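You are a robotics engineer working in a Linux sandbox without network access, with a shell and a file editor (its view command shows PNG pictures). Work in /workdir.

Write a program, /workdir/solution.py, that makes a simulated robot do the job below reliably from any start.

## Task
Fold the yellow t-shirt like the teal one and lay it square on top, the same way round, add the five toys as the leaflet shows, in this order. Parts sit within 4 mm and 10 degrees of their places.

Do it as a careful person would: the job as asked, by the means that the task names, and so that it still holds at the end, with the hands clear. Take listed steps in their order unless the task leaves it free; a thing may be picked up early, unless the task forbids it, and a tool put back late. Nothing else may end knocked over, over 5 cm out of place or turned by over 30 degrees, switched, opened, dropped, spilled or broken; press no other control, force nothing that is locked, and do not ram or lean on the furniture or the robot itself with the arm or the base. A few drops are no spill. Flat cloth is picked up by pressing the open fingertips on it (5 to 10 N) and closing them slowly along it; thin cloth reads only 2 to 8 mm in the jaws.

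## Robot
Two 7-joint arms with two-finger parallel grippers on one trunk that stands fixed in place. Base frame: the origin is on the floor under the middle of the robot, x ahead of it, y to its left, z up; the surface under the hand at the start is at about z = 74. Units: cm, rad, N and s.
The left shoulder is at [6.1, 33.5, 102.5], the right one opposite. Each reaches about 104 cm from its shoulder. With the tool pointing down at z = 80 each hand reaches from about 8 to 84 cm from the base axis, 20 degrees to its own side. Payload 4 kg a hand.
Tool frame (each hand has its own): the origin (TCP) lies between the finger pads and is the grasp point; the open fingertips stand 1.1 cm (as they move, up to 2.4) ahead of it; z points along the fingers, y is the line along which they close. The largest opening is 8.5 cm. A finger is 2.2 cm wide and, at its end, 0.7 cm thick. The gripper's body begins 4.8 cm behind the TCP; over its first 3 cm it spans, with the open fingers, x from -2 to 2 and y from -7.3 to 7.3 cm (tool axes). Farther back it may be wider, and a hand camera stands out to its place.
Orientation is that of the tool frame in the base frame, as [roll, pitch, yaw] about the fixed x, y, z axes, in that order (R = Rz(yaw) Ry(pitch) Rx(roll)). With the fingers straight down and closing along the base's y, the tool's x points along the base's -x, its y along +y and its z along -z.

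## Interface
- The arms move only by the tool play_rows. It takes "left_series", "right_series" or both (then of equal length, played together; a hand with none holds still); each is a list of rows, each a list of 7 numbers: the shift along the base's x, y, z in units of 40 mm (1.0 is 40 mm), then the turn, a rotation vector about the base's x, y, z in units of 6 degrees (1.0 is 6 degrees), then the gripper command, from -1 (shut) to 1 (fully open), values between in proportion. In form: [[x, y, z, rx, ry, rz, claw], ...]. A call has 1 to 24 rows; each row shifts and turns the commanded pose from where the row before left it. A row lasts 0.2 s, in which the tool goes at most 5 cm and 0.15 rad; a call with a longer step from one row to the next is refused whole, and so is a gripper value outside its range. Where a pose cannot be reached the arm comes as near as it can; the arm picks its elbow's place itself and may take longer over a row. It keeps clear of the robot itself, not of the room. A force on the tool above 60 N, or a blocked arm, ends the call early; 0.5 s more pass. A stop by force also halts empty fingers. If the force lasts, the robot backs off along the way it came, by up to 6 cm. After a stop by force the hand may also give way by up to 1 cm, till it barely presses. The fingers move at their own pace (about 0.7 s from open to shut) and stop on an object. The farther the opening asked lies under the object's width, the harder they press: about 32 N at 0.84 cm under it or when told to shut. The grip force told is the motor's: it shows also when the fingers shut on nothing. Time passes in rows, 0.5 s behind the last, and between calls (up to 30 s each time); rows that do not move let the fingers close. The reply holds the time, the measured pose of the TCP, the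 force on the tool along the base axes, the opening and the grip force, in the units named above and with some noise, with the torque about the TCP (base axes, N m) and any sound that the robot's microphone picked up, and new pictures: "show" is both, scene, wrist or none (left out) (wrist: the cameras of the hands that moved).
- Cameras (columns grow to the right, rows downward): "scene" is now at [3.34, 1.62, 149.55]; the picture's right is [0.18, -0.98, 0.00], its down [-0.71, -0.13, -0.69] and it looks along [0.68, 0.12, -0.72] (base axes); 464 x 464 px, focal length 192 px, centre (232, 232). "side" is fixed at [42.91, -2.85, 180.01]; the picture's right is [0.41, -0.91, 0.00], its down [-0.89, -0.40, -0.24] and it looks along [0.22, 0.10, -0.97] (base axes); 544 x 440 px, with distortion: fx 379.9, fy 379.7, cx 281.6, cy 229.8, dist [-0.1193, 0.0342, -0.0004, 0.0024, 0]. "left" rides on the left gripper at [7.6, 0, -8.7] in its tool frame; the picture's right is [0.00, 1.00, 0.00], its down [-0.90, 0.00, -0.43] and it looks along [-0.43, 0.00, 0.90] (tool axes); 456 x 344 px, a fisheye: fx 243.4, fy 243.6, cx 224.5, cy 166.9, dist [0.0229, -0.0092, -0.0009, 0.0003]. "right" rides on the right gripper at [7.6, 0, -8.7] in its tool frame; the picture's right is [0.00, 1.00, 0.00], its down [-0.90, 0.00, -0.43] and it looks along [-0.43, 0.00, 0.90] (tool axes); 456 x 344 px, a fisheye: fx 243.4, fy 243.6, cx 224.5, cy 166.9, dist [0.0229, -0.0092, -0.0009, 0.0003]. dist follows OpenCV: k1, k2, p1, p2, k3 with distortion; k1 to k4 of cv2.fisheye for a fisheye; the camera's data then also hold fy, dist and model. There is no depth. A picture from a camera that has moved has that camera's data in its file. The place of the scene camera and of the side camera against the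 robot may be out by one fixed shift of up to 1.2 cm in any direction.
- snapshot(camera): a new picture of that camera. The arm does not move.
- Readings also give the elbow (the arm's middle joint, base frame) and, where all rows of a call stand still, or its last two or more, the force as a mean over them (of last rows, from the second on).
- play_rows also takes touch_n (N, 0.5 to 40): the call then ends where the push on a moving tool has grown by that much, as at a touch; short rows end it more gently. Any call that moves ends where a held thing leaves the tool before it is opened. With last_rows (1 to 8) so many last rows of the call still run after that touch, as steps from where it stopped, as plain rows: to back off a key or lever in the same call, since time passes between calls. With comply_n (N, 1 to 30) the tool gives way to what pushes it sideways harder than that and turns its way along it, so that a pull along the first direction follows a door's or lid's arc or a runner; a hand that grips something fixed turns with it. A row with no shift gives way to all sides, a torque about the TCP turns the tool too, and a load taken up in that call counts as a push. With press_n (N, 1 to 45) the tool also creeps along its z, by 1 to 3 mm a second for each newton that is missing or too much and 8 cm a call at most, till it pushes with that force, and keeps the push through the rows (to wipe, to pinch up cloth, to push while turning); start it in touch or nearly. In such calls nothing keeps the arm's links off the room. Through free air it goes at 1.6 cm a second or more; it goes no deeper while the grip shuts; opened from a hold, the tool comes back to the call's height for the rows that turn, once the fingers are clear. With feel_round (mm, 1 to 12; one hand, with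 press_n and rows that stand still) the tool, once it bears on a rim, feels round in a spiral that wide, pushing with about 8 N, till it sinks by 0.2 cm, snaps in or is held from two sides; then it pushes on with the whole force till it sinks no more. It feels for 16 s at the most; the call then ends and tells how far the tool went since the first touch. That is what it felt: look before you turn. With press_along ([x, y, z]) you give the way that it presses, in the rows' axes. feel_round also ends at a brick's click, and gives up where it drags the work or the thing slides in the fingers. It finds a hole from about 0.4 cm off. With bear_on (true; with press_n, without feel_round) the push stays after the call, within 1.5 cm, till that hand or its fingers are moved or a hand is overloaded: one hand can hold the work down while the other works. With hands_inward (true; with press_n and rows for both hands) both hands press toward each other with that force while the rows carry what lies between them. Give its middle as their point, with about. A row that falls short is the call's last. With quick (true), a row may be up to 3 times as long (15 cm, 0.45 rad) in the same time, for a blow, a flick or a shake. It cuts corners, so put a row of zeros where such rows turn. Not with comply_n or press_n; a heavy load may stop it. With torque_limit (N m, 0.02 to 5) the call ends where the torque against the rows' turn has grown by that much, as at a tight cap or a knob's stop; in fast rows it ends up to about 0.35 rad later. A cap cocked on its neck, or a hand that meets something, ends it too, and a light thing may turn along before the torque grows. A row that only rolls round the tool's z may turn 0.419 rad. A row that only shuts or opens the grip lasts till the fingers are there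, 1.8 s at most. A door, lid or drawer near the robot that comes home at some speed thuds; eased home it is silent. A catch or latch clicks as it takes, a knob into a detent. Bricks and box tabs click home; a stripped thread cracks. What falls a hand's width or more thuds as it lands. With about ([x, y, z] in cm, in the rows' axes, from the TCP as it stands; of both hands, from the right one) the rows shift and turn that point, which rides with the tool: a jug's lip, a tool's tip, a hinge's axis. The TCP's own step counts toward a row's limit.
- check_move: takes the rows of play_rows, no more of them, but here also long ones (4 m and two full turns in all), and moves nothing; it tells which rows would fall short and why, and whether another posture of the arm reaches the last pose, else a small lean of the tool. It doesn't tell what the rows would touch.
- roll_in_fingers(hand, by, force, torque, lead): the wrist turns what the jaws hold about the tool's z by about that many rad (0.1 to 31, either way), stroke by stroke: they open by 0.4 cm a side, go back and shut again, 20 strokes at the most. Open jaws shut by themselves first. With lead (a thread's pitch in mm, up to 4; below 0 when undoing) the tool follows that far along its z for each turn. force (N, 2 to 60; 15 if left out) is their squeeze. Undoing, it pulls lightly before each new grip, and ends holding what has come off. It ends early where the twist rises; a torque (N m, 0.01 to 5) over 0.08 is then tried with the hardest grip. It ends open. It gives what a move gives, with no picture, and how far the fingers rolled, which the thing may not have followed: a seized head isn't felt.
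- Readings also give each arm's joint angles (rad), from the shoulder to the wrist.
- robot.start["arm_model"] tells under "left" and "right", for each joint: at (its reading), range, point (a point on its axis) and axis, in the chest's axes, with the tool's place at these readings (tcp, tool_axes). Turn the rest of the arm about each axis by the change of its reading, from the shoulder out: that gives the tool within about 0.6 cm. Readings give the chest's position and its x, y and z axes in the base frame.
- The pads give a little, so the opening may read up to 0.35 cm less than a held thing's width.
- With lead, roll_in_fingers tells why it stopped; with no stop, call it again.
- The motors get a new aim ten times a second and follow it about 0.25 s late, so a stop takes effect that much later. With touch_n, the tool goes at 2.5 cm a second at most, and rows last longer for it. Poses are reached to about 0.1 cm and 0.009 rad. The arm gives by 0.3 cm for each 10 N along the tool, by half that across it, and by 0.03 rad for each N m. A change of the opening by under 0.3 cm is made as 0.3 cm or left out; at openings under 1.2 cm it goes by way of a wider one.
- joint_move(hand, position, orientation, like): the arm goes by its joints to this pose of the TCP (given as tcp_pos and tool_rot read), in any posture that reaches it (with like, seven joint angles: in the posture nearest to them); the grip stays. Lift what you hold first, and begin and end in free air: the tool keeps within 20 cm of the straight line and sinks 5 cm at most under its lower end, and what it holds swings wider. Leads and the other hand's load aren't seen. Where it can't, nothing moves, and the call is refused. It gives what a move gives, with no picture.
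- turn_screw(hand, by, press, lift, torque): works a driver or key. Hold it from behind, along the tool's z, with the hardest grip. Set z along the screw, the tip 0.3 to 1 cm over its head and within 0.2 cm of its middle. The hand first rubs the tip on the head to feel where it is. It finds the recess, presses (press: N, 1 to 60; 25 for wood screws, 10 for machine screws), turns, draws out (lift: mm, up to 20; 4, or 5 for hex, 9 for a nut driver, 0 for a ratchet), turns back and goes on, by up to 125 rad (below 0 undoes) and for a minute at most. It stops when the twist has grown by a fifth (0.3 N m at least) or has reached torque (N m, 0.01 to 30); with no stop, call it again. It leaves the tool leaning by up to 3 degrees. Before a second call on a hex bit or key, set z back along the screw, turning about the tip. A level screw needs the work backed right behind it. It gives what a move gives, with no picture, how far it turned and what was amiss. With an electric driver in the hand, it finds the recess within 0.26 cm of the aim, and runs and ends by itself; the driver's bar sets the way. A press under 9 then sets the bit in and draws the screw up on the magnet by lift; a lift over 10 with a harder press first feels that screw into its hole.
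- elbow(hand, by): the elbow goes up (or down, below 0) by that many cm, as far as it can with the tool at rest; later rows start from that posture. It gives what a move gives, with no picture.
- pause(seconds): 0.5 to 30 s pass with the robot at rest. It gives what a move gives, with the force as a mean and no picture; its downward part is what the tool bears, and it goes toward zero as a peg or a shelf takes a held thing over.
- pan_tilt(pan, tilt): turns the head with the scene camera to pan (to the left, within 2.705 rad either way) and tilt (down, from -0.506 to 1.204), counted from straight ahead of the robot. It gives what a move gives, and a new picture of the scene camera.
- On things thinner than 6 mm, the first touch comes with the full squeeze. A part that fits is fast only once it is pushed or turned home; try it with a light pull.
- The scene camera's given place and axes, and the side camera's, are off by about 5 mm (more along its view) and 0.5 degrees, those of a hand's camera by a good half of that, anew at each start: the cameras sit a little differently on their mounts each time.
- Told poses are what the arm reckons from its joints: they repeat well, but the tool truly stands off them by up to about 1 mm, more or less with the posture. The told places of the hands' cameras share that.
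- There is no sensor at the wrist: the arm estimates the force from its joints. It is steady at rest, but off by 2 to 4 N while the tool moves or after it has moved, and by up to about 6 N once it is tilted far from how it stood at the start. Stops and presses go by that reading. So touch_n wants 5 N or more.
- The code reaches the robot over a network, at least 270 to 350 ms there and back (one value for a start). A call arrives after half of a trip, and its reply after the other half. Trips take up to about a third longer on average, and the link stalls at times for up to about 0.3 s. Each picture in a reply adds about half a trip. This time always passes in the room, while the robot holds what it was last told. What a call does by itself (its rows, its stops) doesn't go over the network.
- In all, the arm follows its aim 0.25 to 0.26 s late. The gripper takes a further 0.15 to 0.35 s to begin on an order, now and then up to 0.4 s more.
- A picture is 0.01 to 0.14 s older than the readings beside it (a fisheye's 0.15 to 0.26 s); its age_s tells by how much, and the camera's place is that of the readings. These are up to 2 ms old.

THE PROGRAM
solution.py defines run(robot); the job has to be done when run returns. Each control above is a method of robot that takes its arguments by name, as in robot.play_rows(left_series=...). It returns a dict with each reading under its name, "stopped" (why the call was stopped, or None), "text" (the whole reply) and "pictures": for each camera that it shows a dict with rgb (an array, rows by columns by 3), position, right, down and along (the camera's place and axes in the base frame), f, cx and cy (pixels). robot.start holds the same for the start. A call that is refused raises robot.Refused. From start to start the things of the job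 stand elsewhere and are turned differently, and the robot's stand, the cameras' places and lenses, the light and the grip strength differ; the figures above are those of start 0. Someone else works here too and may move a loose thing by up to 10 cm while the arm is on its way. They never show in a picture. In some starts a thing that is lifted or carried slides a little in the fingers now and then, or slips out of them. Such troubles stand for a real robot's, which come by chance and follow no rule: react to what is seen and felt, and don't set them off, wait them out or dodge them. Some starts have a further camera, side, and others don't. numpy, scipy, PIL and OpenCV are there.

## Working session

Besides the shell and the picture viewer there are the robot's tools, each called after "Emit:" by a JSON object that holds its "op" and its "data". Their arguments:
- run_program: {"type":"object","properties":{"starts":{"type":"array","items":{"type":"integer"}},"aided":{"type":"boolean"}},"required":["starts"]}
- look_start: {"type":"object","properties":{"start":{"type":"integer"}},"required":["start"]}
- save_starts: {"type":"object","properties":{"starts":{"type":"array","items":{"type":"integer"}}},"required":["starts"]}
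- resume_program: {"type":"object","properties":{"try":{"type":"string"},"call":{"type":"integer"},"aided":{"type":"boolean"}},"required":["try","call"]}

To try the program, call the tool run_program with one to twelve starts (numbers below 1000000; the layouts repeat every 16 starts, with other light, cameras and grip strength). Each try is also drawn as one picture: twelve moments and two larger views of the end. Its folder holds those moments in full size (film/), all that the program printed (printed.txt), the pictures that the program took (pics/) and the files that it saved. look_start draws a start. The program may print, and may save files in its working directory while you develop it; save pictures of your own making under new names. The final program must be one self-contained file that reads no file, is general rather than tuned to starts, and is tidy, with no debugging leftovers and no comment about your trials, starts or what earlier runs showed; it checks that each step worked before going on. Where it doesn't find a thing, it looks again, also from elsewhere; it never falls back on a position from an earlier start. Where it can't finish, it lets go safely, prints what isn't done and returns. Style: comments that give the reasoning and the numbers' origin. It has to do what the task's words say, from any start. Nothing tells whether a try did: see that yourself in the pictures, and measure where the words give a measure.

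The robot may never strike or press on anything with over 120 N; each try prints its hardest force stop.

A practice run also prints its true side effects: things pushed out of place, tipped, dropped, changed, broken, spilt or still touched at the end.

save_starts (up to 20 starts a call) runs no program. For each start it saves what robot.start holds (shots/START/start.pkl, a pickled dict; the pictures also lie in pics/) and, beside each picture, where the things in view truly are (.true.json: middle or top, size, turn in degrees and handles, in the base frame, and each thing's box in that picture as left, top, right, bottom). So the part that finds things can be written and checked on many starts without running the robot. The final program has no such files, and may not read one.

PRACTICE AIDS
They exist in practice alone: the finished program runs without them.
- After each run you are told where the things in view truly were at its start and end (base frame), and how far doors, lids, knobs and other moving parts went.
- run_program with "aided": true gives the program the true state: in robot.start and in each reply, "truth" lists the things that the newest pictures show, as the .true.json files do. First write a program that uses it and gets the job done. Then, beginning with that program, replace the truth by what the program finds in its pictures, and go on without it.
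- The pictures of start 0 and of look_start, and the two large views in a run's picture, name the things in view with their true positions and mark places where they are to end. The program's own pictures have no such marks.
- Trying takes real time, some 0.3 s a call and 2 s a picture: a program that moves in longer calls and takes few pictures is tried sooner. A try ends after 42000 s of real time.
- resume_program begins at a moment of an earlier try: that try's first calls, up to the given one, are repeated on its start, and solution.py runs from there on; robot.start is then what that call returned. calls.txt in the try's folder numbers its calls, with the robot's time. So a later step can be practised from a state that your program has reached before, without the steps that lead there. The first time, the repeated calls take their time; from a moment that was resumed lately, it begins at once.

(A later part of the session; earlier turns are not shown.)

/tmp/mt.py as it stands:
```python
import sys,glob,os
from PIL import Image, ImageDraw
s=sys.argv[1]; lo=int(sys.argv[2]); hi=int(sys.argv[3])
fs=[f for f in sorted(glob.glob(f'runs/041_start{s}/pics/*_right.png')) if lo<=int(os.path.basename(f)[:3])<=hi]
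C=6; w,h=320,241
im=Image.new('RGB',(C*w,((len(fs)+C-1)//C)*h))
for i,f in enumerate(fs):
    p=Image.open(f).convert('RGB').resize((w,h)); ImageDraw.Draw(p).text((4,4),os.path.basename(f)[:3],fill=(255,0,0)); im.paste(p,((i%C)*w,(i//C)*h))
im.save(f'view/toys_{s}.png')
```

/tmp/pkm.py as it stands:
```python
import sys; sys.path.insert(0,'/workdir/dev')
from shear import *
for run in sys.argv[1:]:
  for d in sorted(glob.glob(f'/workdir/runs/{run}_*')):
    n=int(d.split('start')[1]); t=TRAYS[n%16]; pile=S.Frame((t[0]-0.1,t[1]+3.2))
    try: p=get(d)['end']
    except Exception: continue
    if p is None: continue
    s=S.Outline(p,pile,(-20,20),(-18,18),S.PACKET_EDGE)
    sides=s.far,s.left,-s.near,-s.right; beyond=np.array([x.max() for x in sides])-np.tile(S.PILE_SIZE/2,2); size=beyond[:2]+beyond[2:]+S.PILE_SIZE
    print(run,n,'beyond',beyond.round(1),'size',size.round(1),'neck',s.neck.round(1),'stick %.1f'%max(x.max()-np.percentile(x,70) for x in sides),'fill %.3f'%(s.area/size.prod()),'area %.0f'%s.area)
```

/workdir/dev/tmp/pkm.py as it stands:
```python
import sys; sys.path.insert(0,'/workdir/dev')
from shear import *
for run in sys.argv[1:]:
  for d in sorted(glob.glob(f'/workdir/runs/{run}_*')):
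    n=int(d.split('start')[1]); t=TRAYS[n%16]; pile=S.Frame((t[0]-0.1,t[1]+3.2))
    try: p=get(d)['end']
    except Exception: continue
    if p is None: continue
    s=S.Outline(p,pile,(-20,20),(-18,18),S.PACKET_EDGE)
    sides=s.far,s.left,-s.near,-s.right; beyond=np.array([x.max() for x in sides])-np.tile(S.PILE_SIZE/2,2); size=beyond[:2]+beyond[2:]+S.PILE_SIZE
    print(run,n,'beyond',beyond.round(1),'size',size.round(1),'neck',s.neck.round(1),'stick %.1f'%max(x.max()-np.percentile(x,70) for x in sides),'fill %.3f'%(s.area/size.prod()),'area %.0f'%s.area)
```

View /workdir/view/toys_326.png

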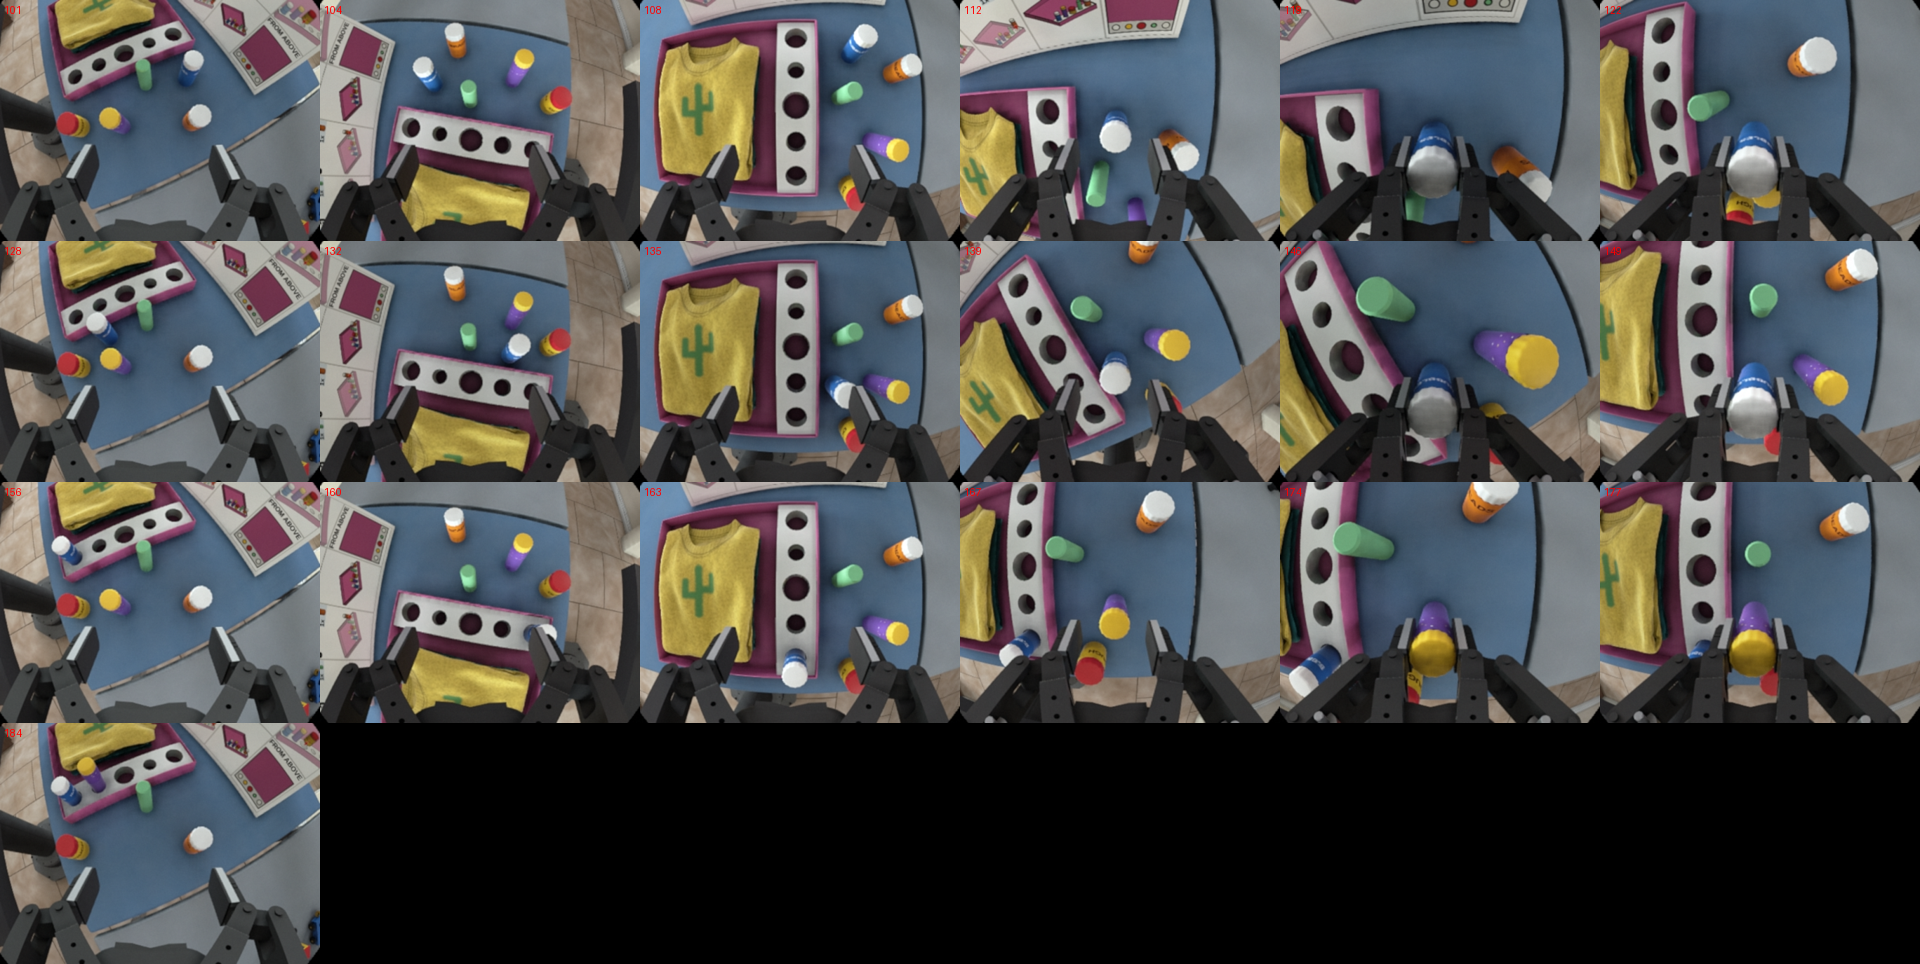

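View /workdir/view/toys_327.png

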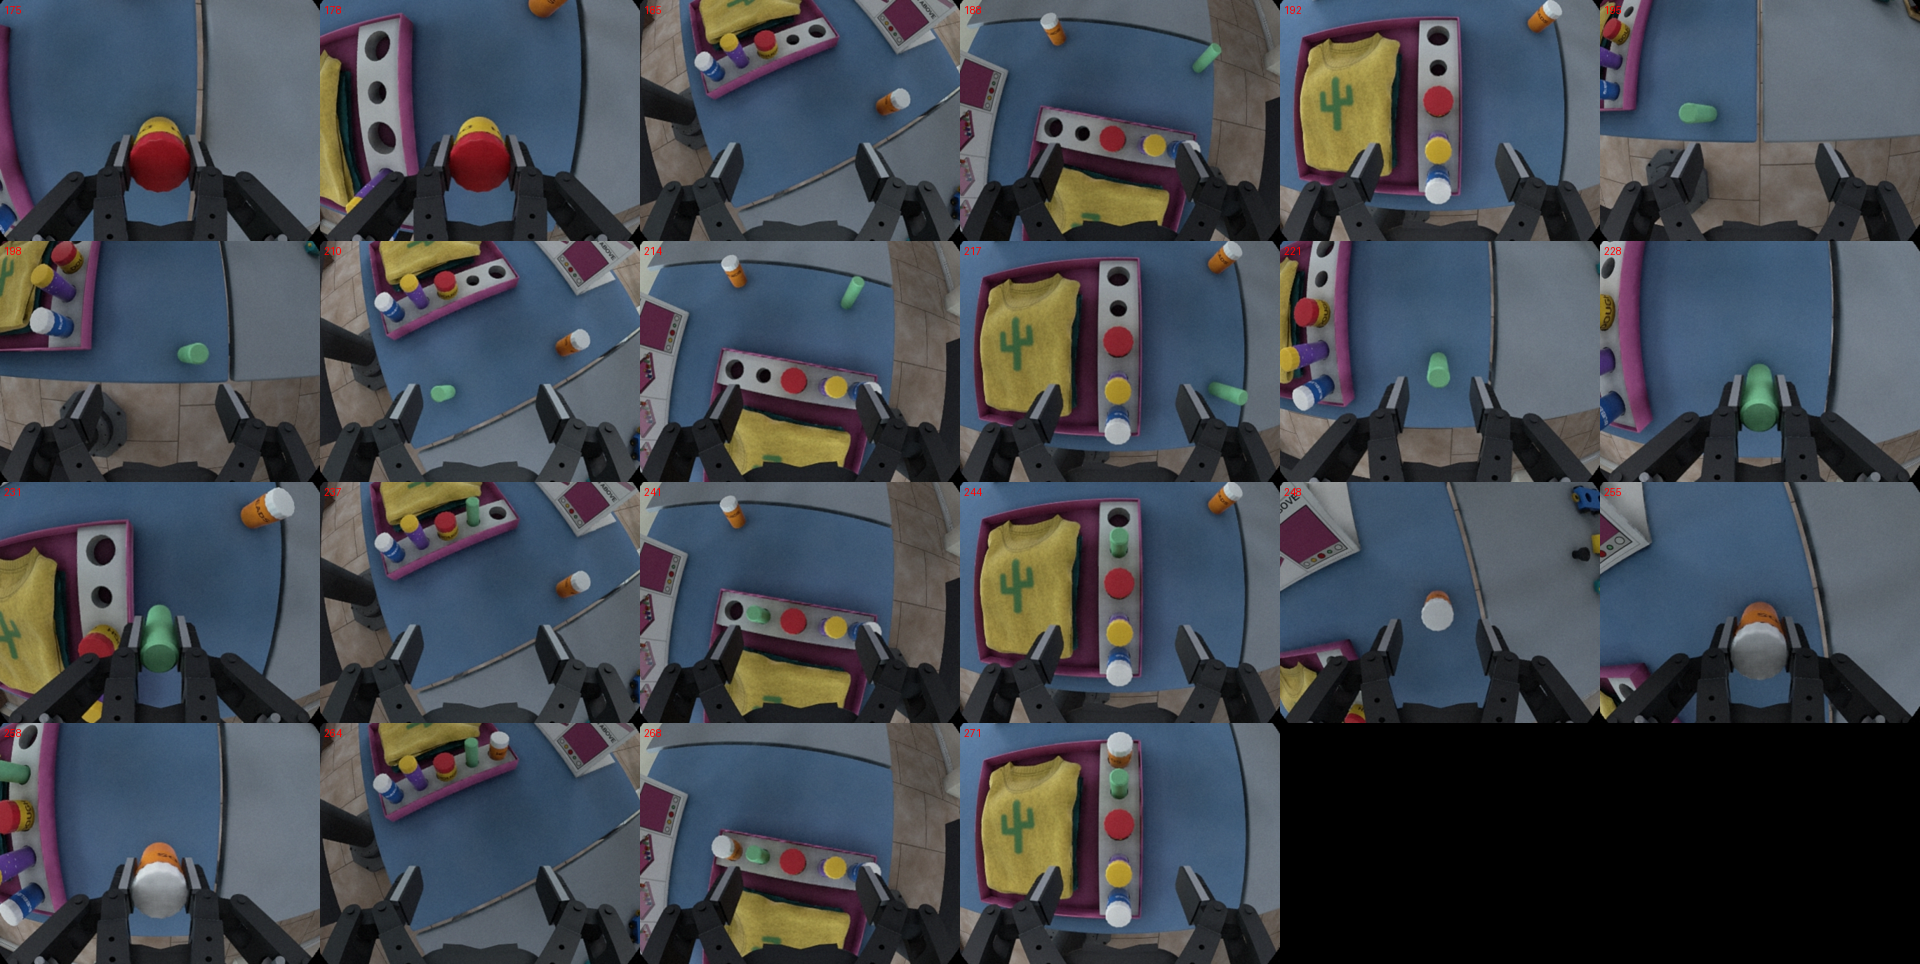

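View /workdir/view/toys_328.png

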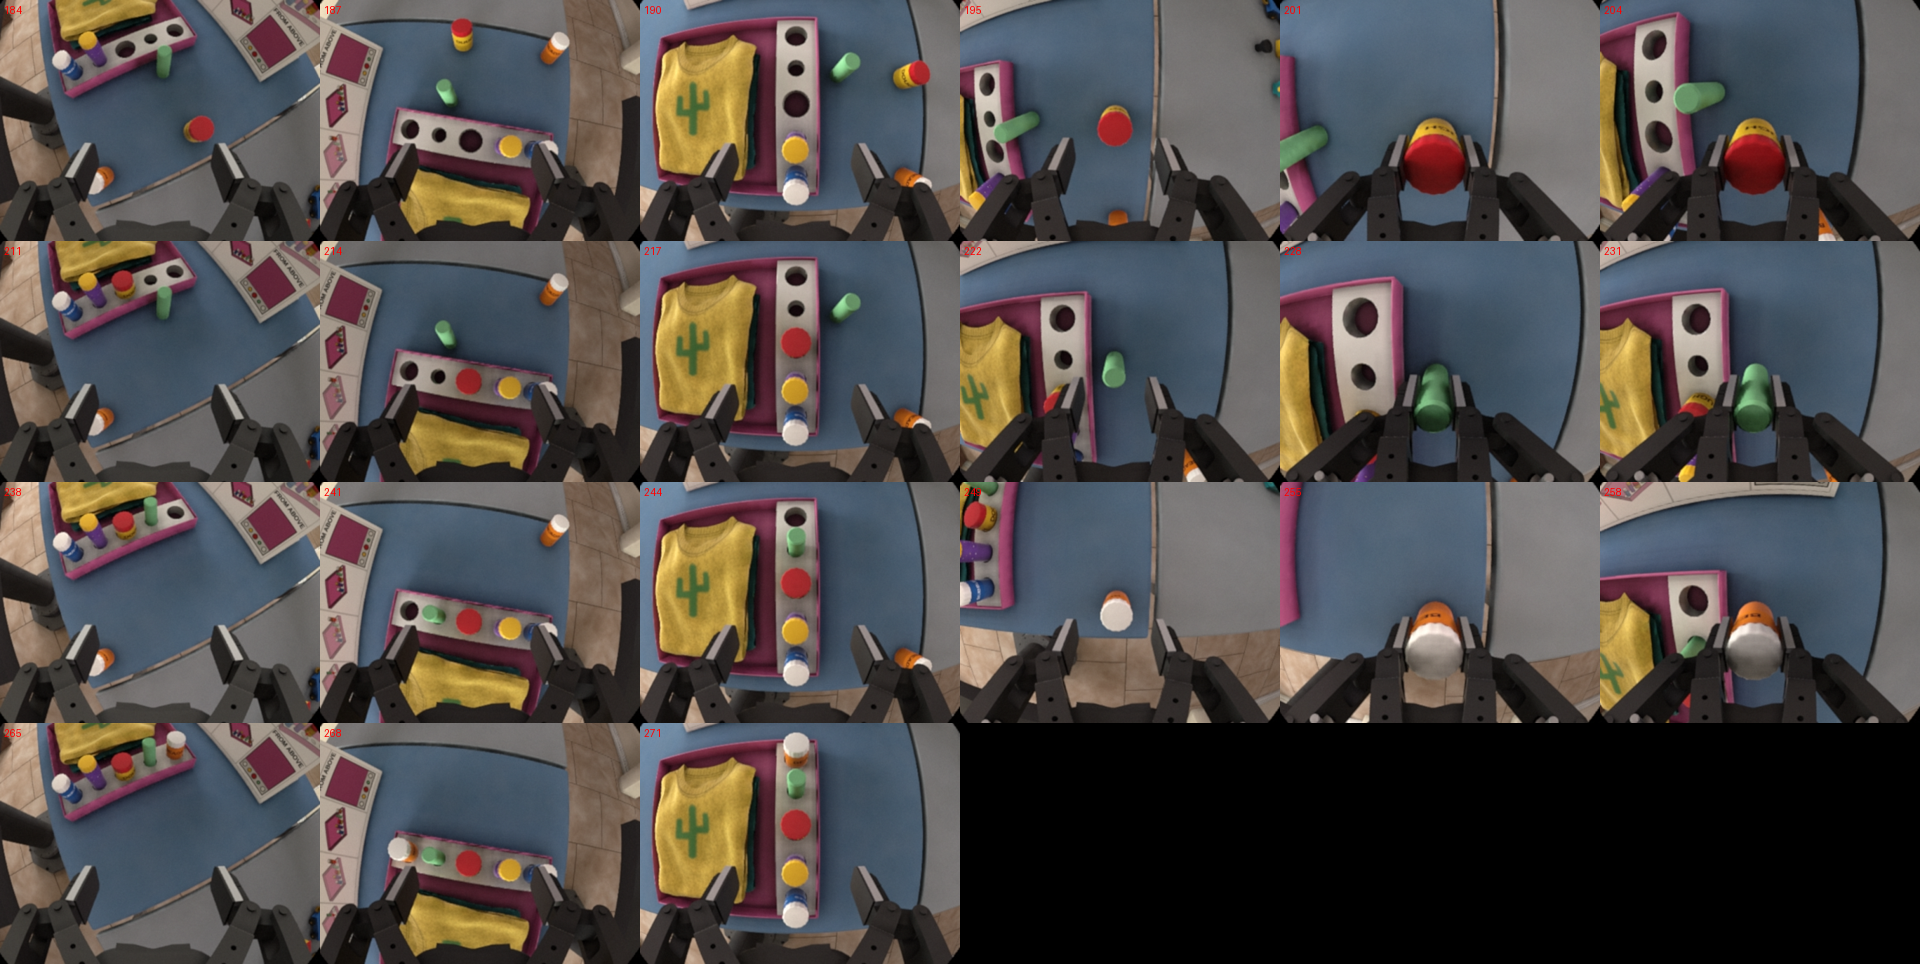

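View /workdir/view/toys_330.png

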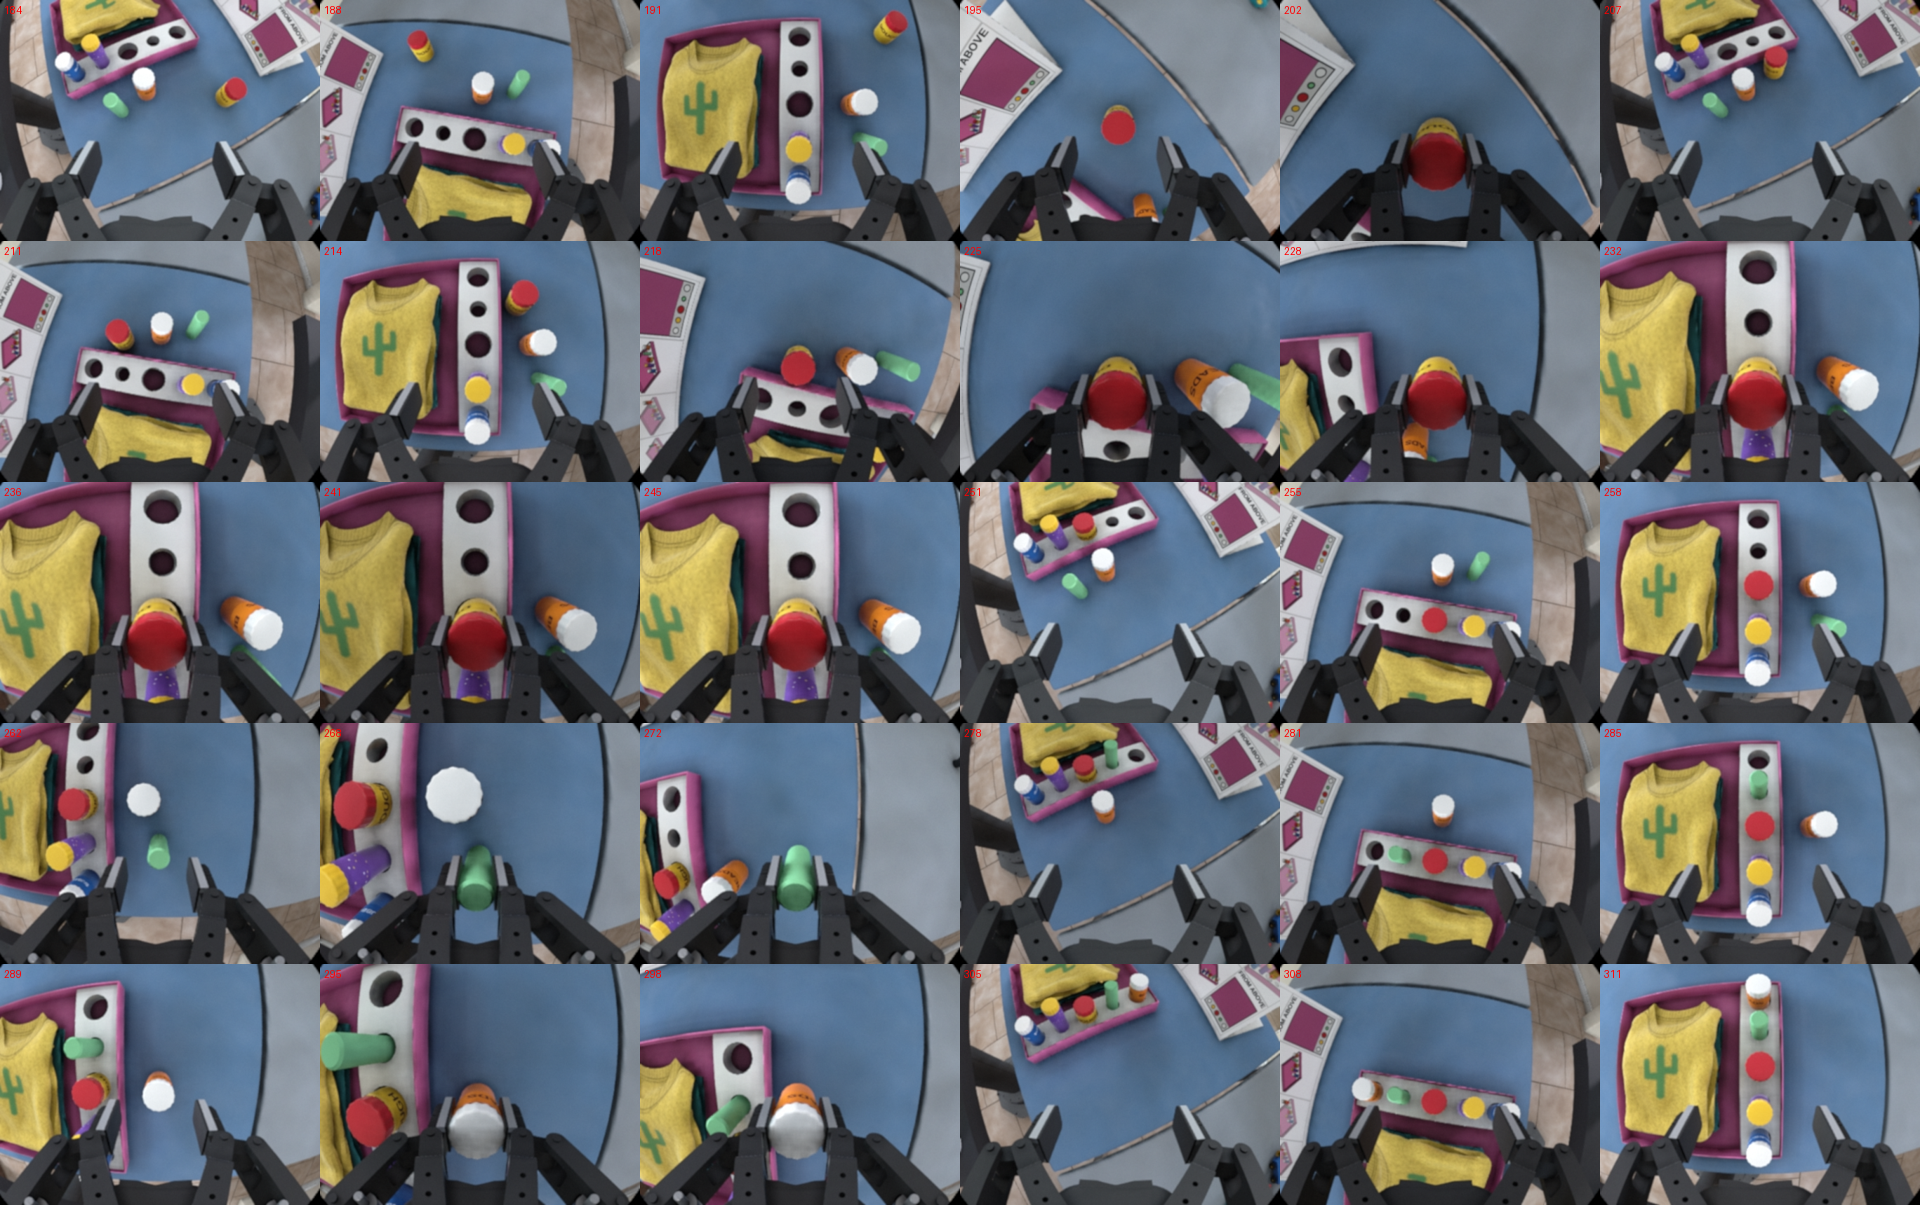

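```bash
cd /workdir; python3 /tmp/mt.py 328 100 184; python3 /tmp/mt.py 330 101 184; python3 - <<'E'
from PIL import Image
a=Image.open('/workdir/view/toys_328.png');b=Image.open('/workdir/view/toys_330.png')
a=a.crop((0,0,1920,241*3));b=b.crop((0,0,1920,241*3))
im=Image.new('RGB',(1920,241*6));im.paste(a,(0,0));im.paste(b,(0,241*3));im.save('/workdir/view/toys_early.png')
E
```

```text
(no output)
```

View /workdir/view/toys_early.png

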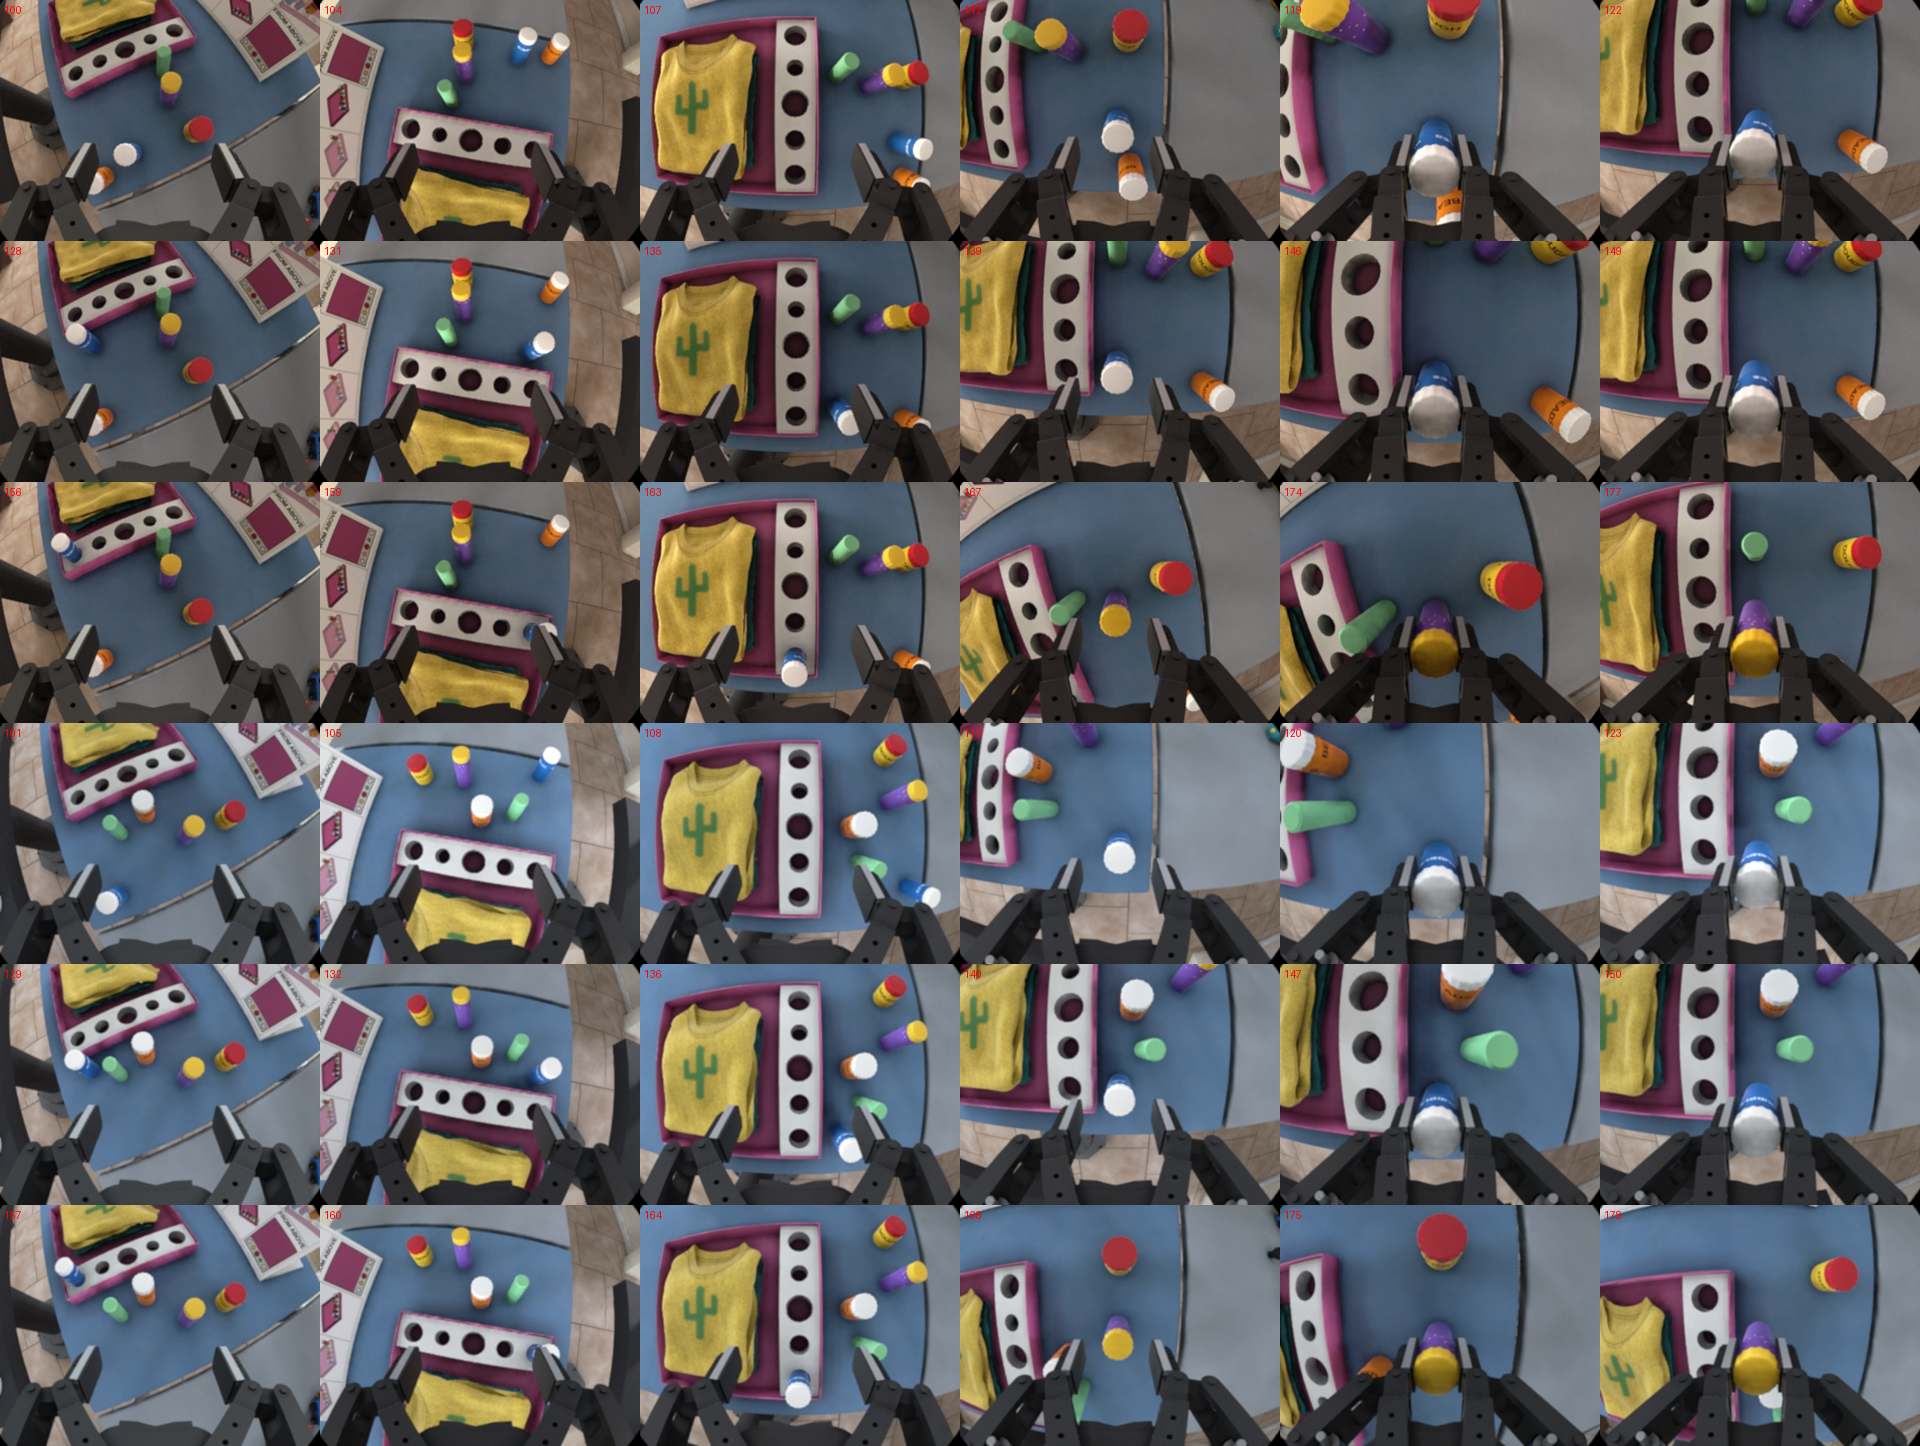

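```bash
cd /workdir; cmp solution.py runs/041_start335/solution.py && echo "identical to the program tried"; python3 -m py_compile solution.py && echo compiles; grep -nE "DEV|FINAL|open\(|truth|pickle|imwrite|\.save\(|run 0|start [0-9]|trial" solution.py; grep -nE "^(import|from) " solution.py; grep -n "print(" solution.py; python3 dev/lint.py solution.py | grep -v "unused local"; python3 /tmp/pkm.py 041 2>&1 | tail -14
```

```text
identical to the program tried
compiles
6:from collections import namedtuple
7:from itertools import product
9:import cv2
10:import numpy as np
11:from scipy import ndimage, optimize
12:from scipy.spatial.transform import Rotation
1311:            print(f"Not done: the yellow shirt lies on the teal one, but not neatly ({'; '.join(flaws)}).")
1313:            print('The yellow shirt lies folded on the teal one.')
1316:        print('The five toys are in their holes.')
1318:        print(f'Not done: {undone} ({reason}).')
unused globals {'run'}
unused methods []
unread attrs set()
041 324 beyond [ 0.3 -0.3 -0.4 -0.4] size [22.8 18.2] neck [ 9.5 -1.4] stick 1.6 fill 0.878 area 364
041 325 beyond [ 0.3  0.3 -0.  -0.4] size [23.2 18.8] neck [10.3  1.4] stick 1.0 fill 0.900 area 392
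041 326 beyond [ 0.1  0.3  0.4 -0.6] size [23.4 18.6] neck [9.8 0.8] stick 1.0 fill 0.909 area 396
041 327 beyond [ 0.9 -0.9 -0.4 -0.2] size [23.4 17.8] neck [10.7 -0. ] stick 1.0 fill 0.920 area 383
041 328 beyond [ 0.3  1.5  0.4 -1.4] size [23.6 19. ] neck [10.1  1.2] stick 1.0 fill 0.887 area 398
041 329 beyond [-0.3  1.1  0.4 -0.6] size [23.  19.4] neck [9.5 0.4] stick 1.2 fill 0.879 area 392
041 330 beyond [ 0.7 -0.7 -0.2 -0.8] size [23.4 17.4] neck [ 9.9 -0.8] stick 1.4 fill 0.888 area 362
041 331 beyond [ 1.1 -0.7 -0.6 -0.2] size [23.4 18. ] neck [11.  -0.6] stick 1.0 fill 0.894 area 377
041 332 beyond [ 1.1  0.9 -0.6 -0.8] size [23.4 19. ] neck [11.   0.4] stick 1.0 fill 0.906 area 403
041 333 beyond [ 0.5  0.9  0.2 -1.2] size [23.6 18.6] neck [9.9 0.6] stick 1.6 fill 0.851 area 374
041 334 beyond [ 0.9 -0.7  0.2  0.4] size [24.  18.6] neck [10.2 -0.8] stick 1.2 fill 0.867 area 387
041 335 beyond [ 1.3 -0.3 -0.4  1. ] size [23.8 19.6] neck [10.9 -1.2] stick 1.2 fill 0.890 area 415
```

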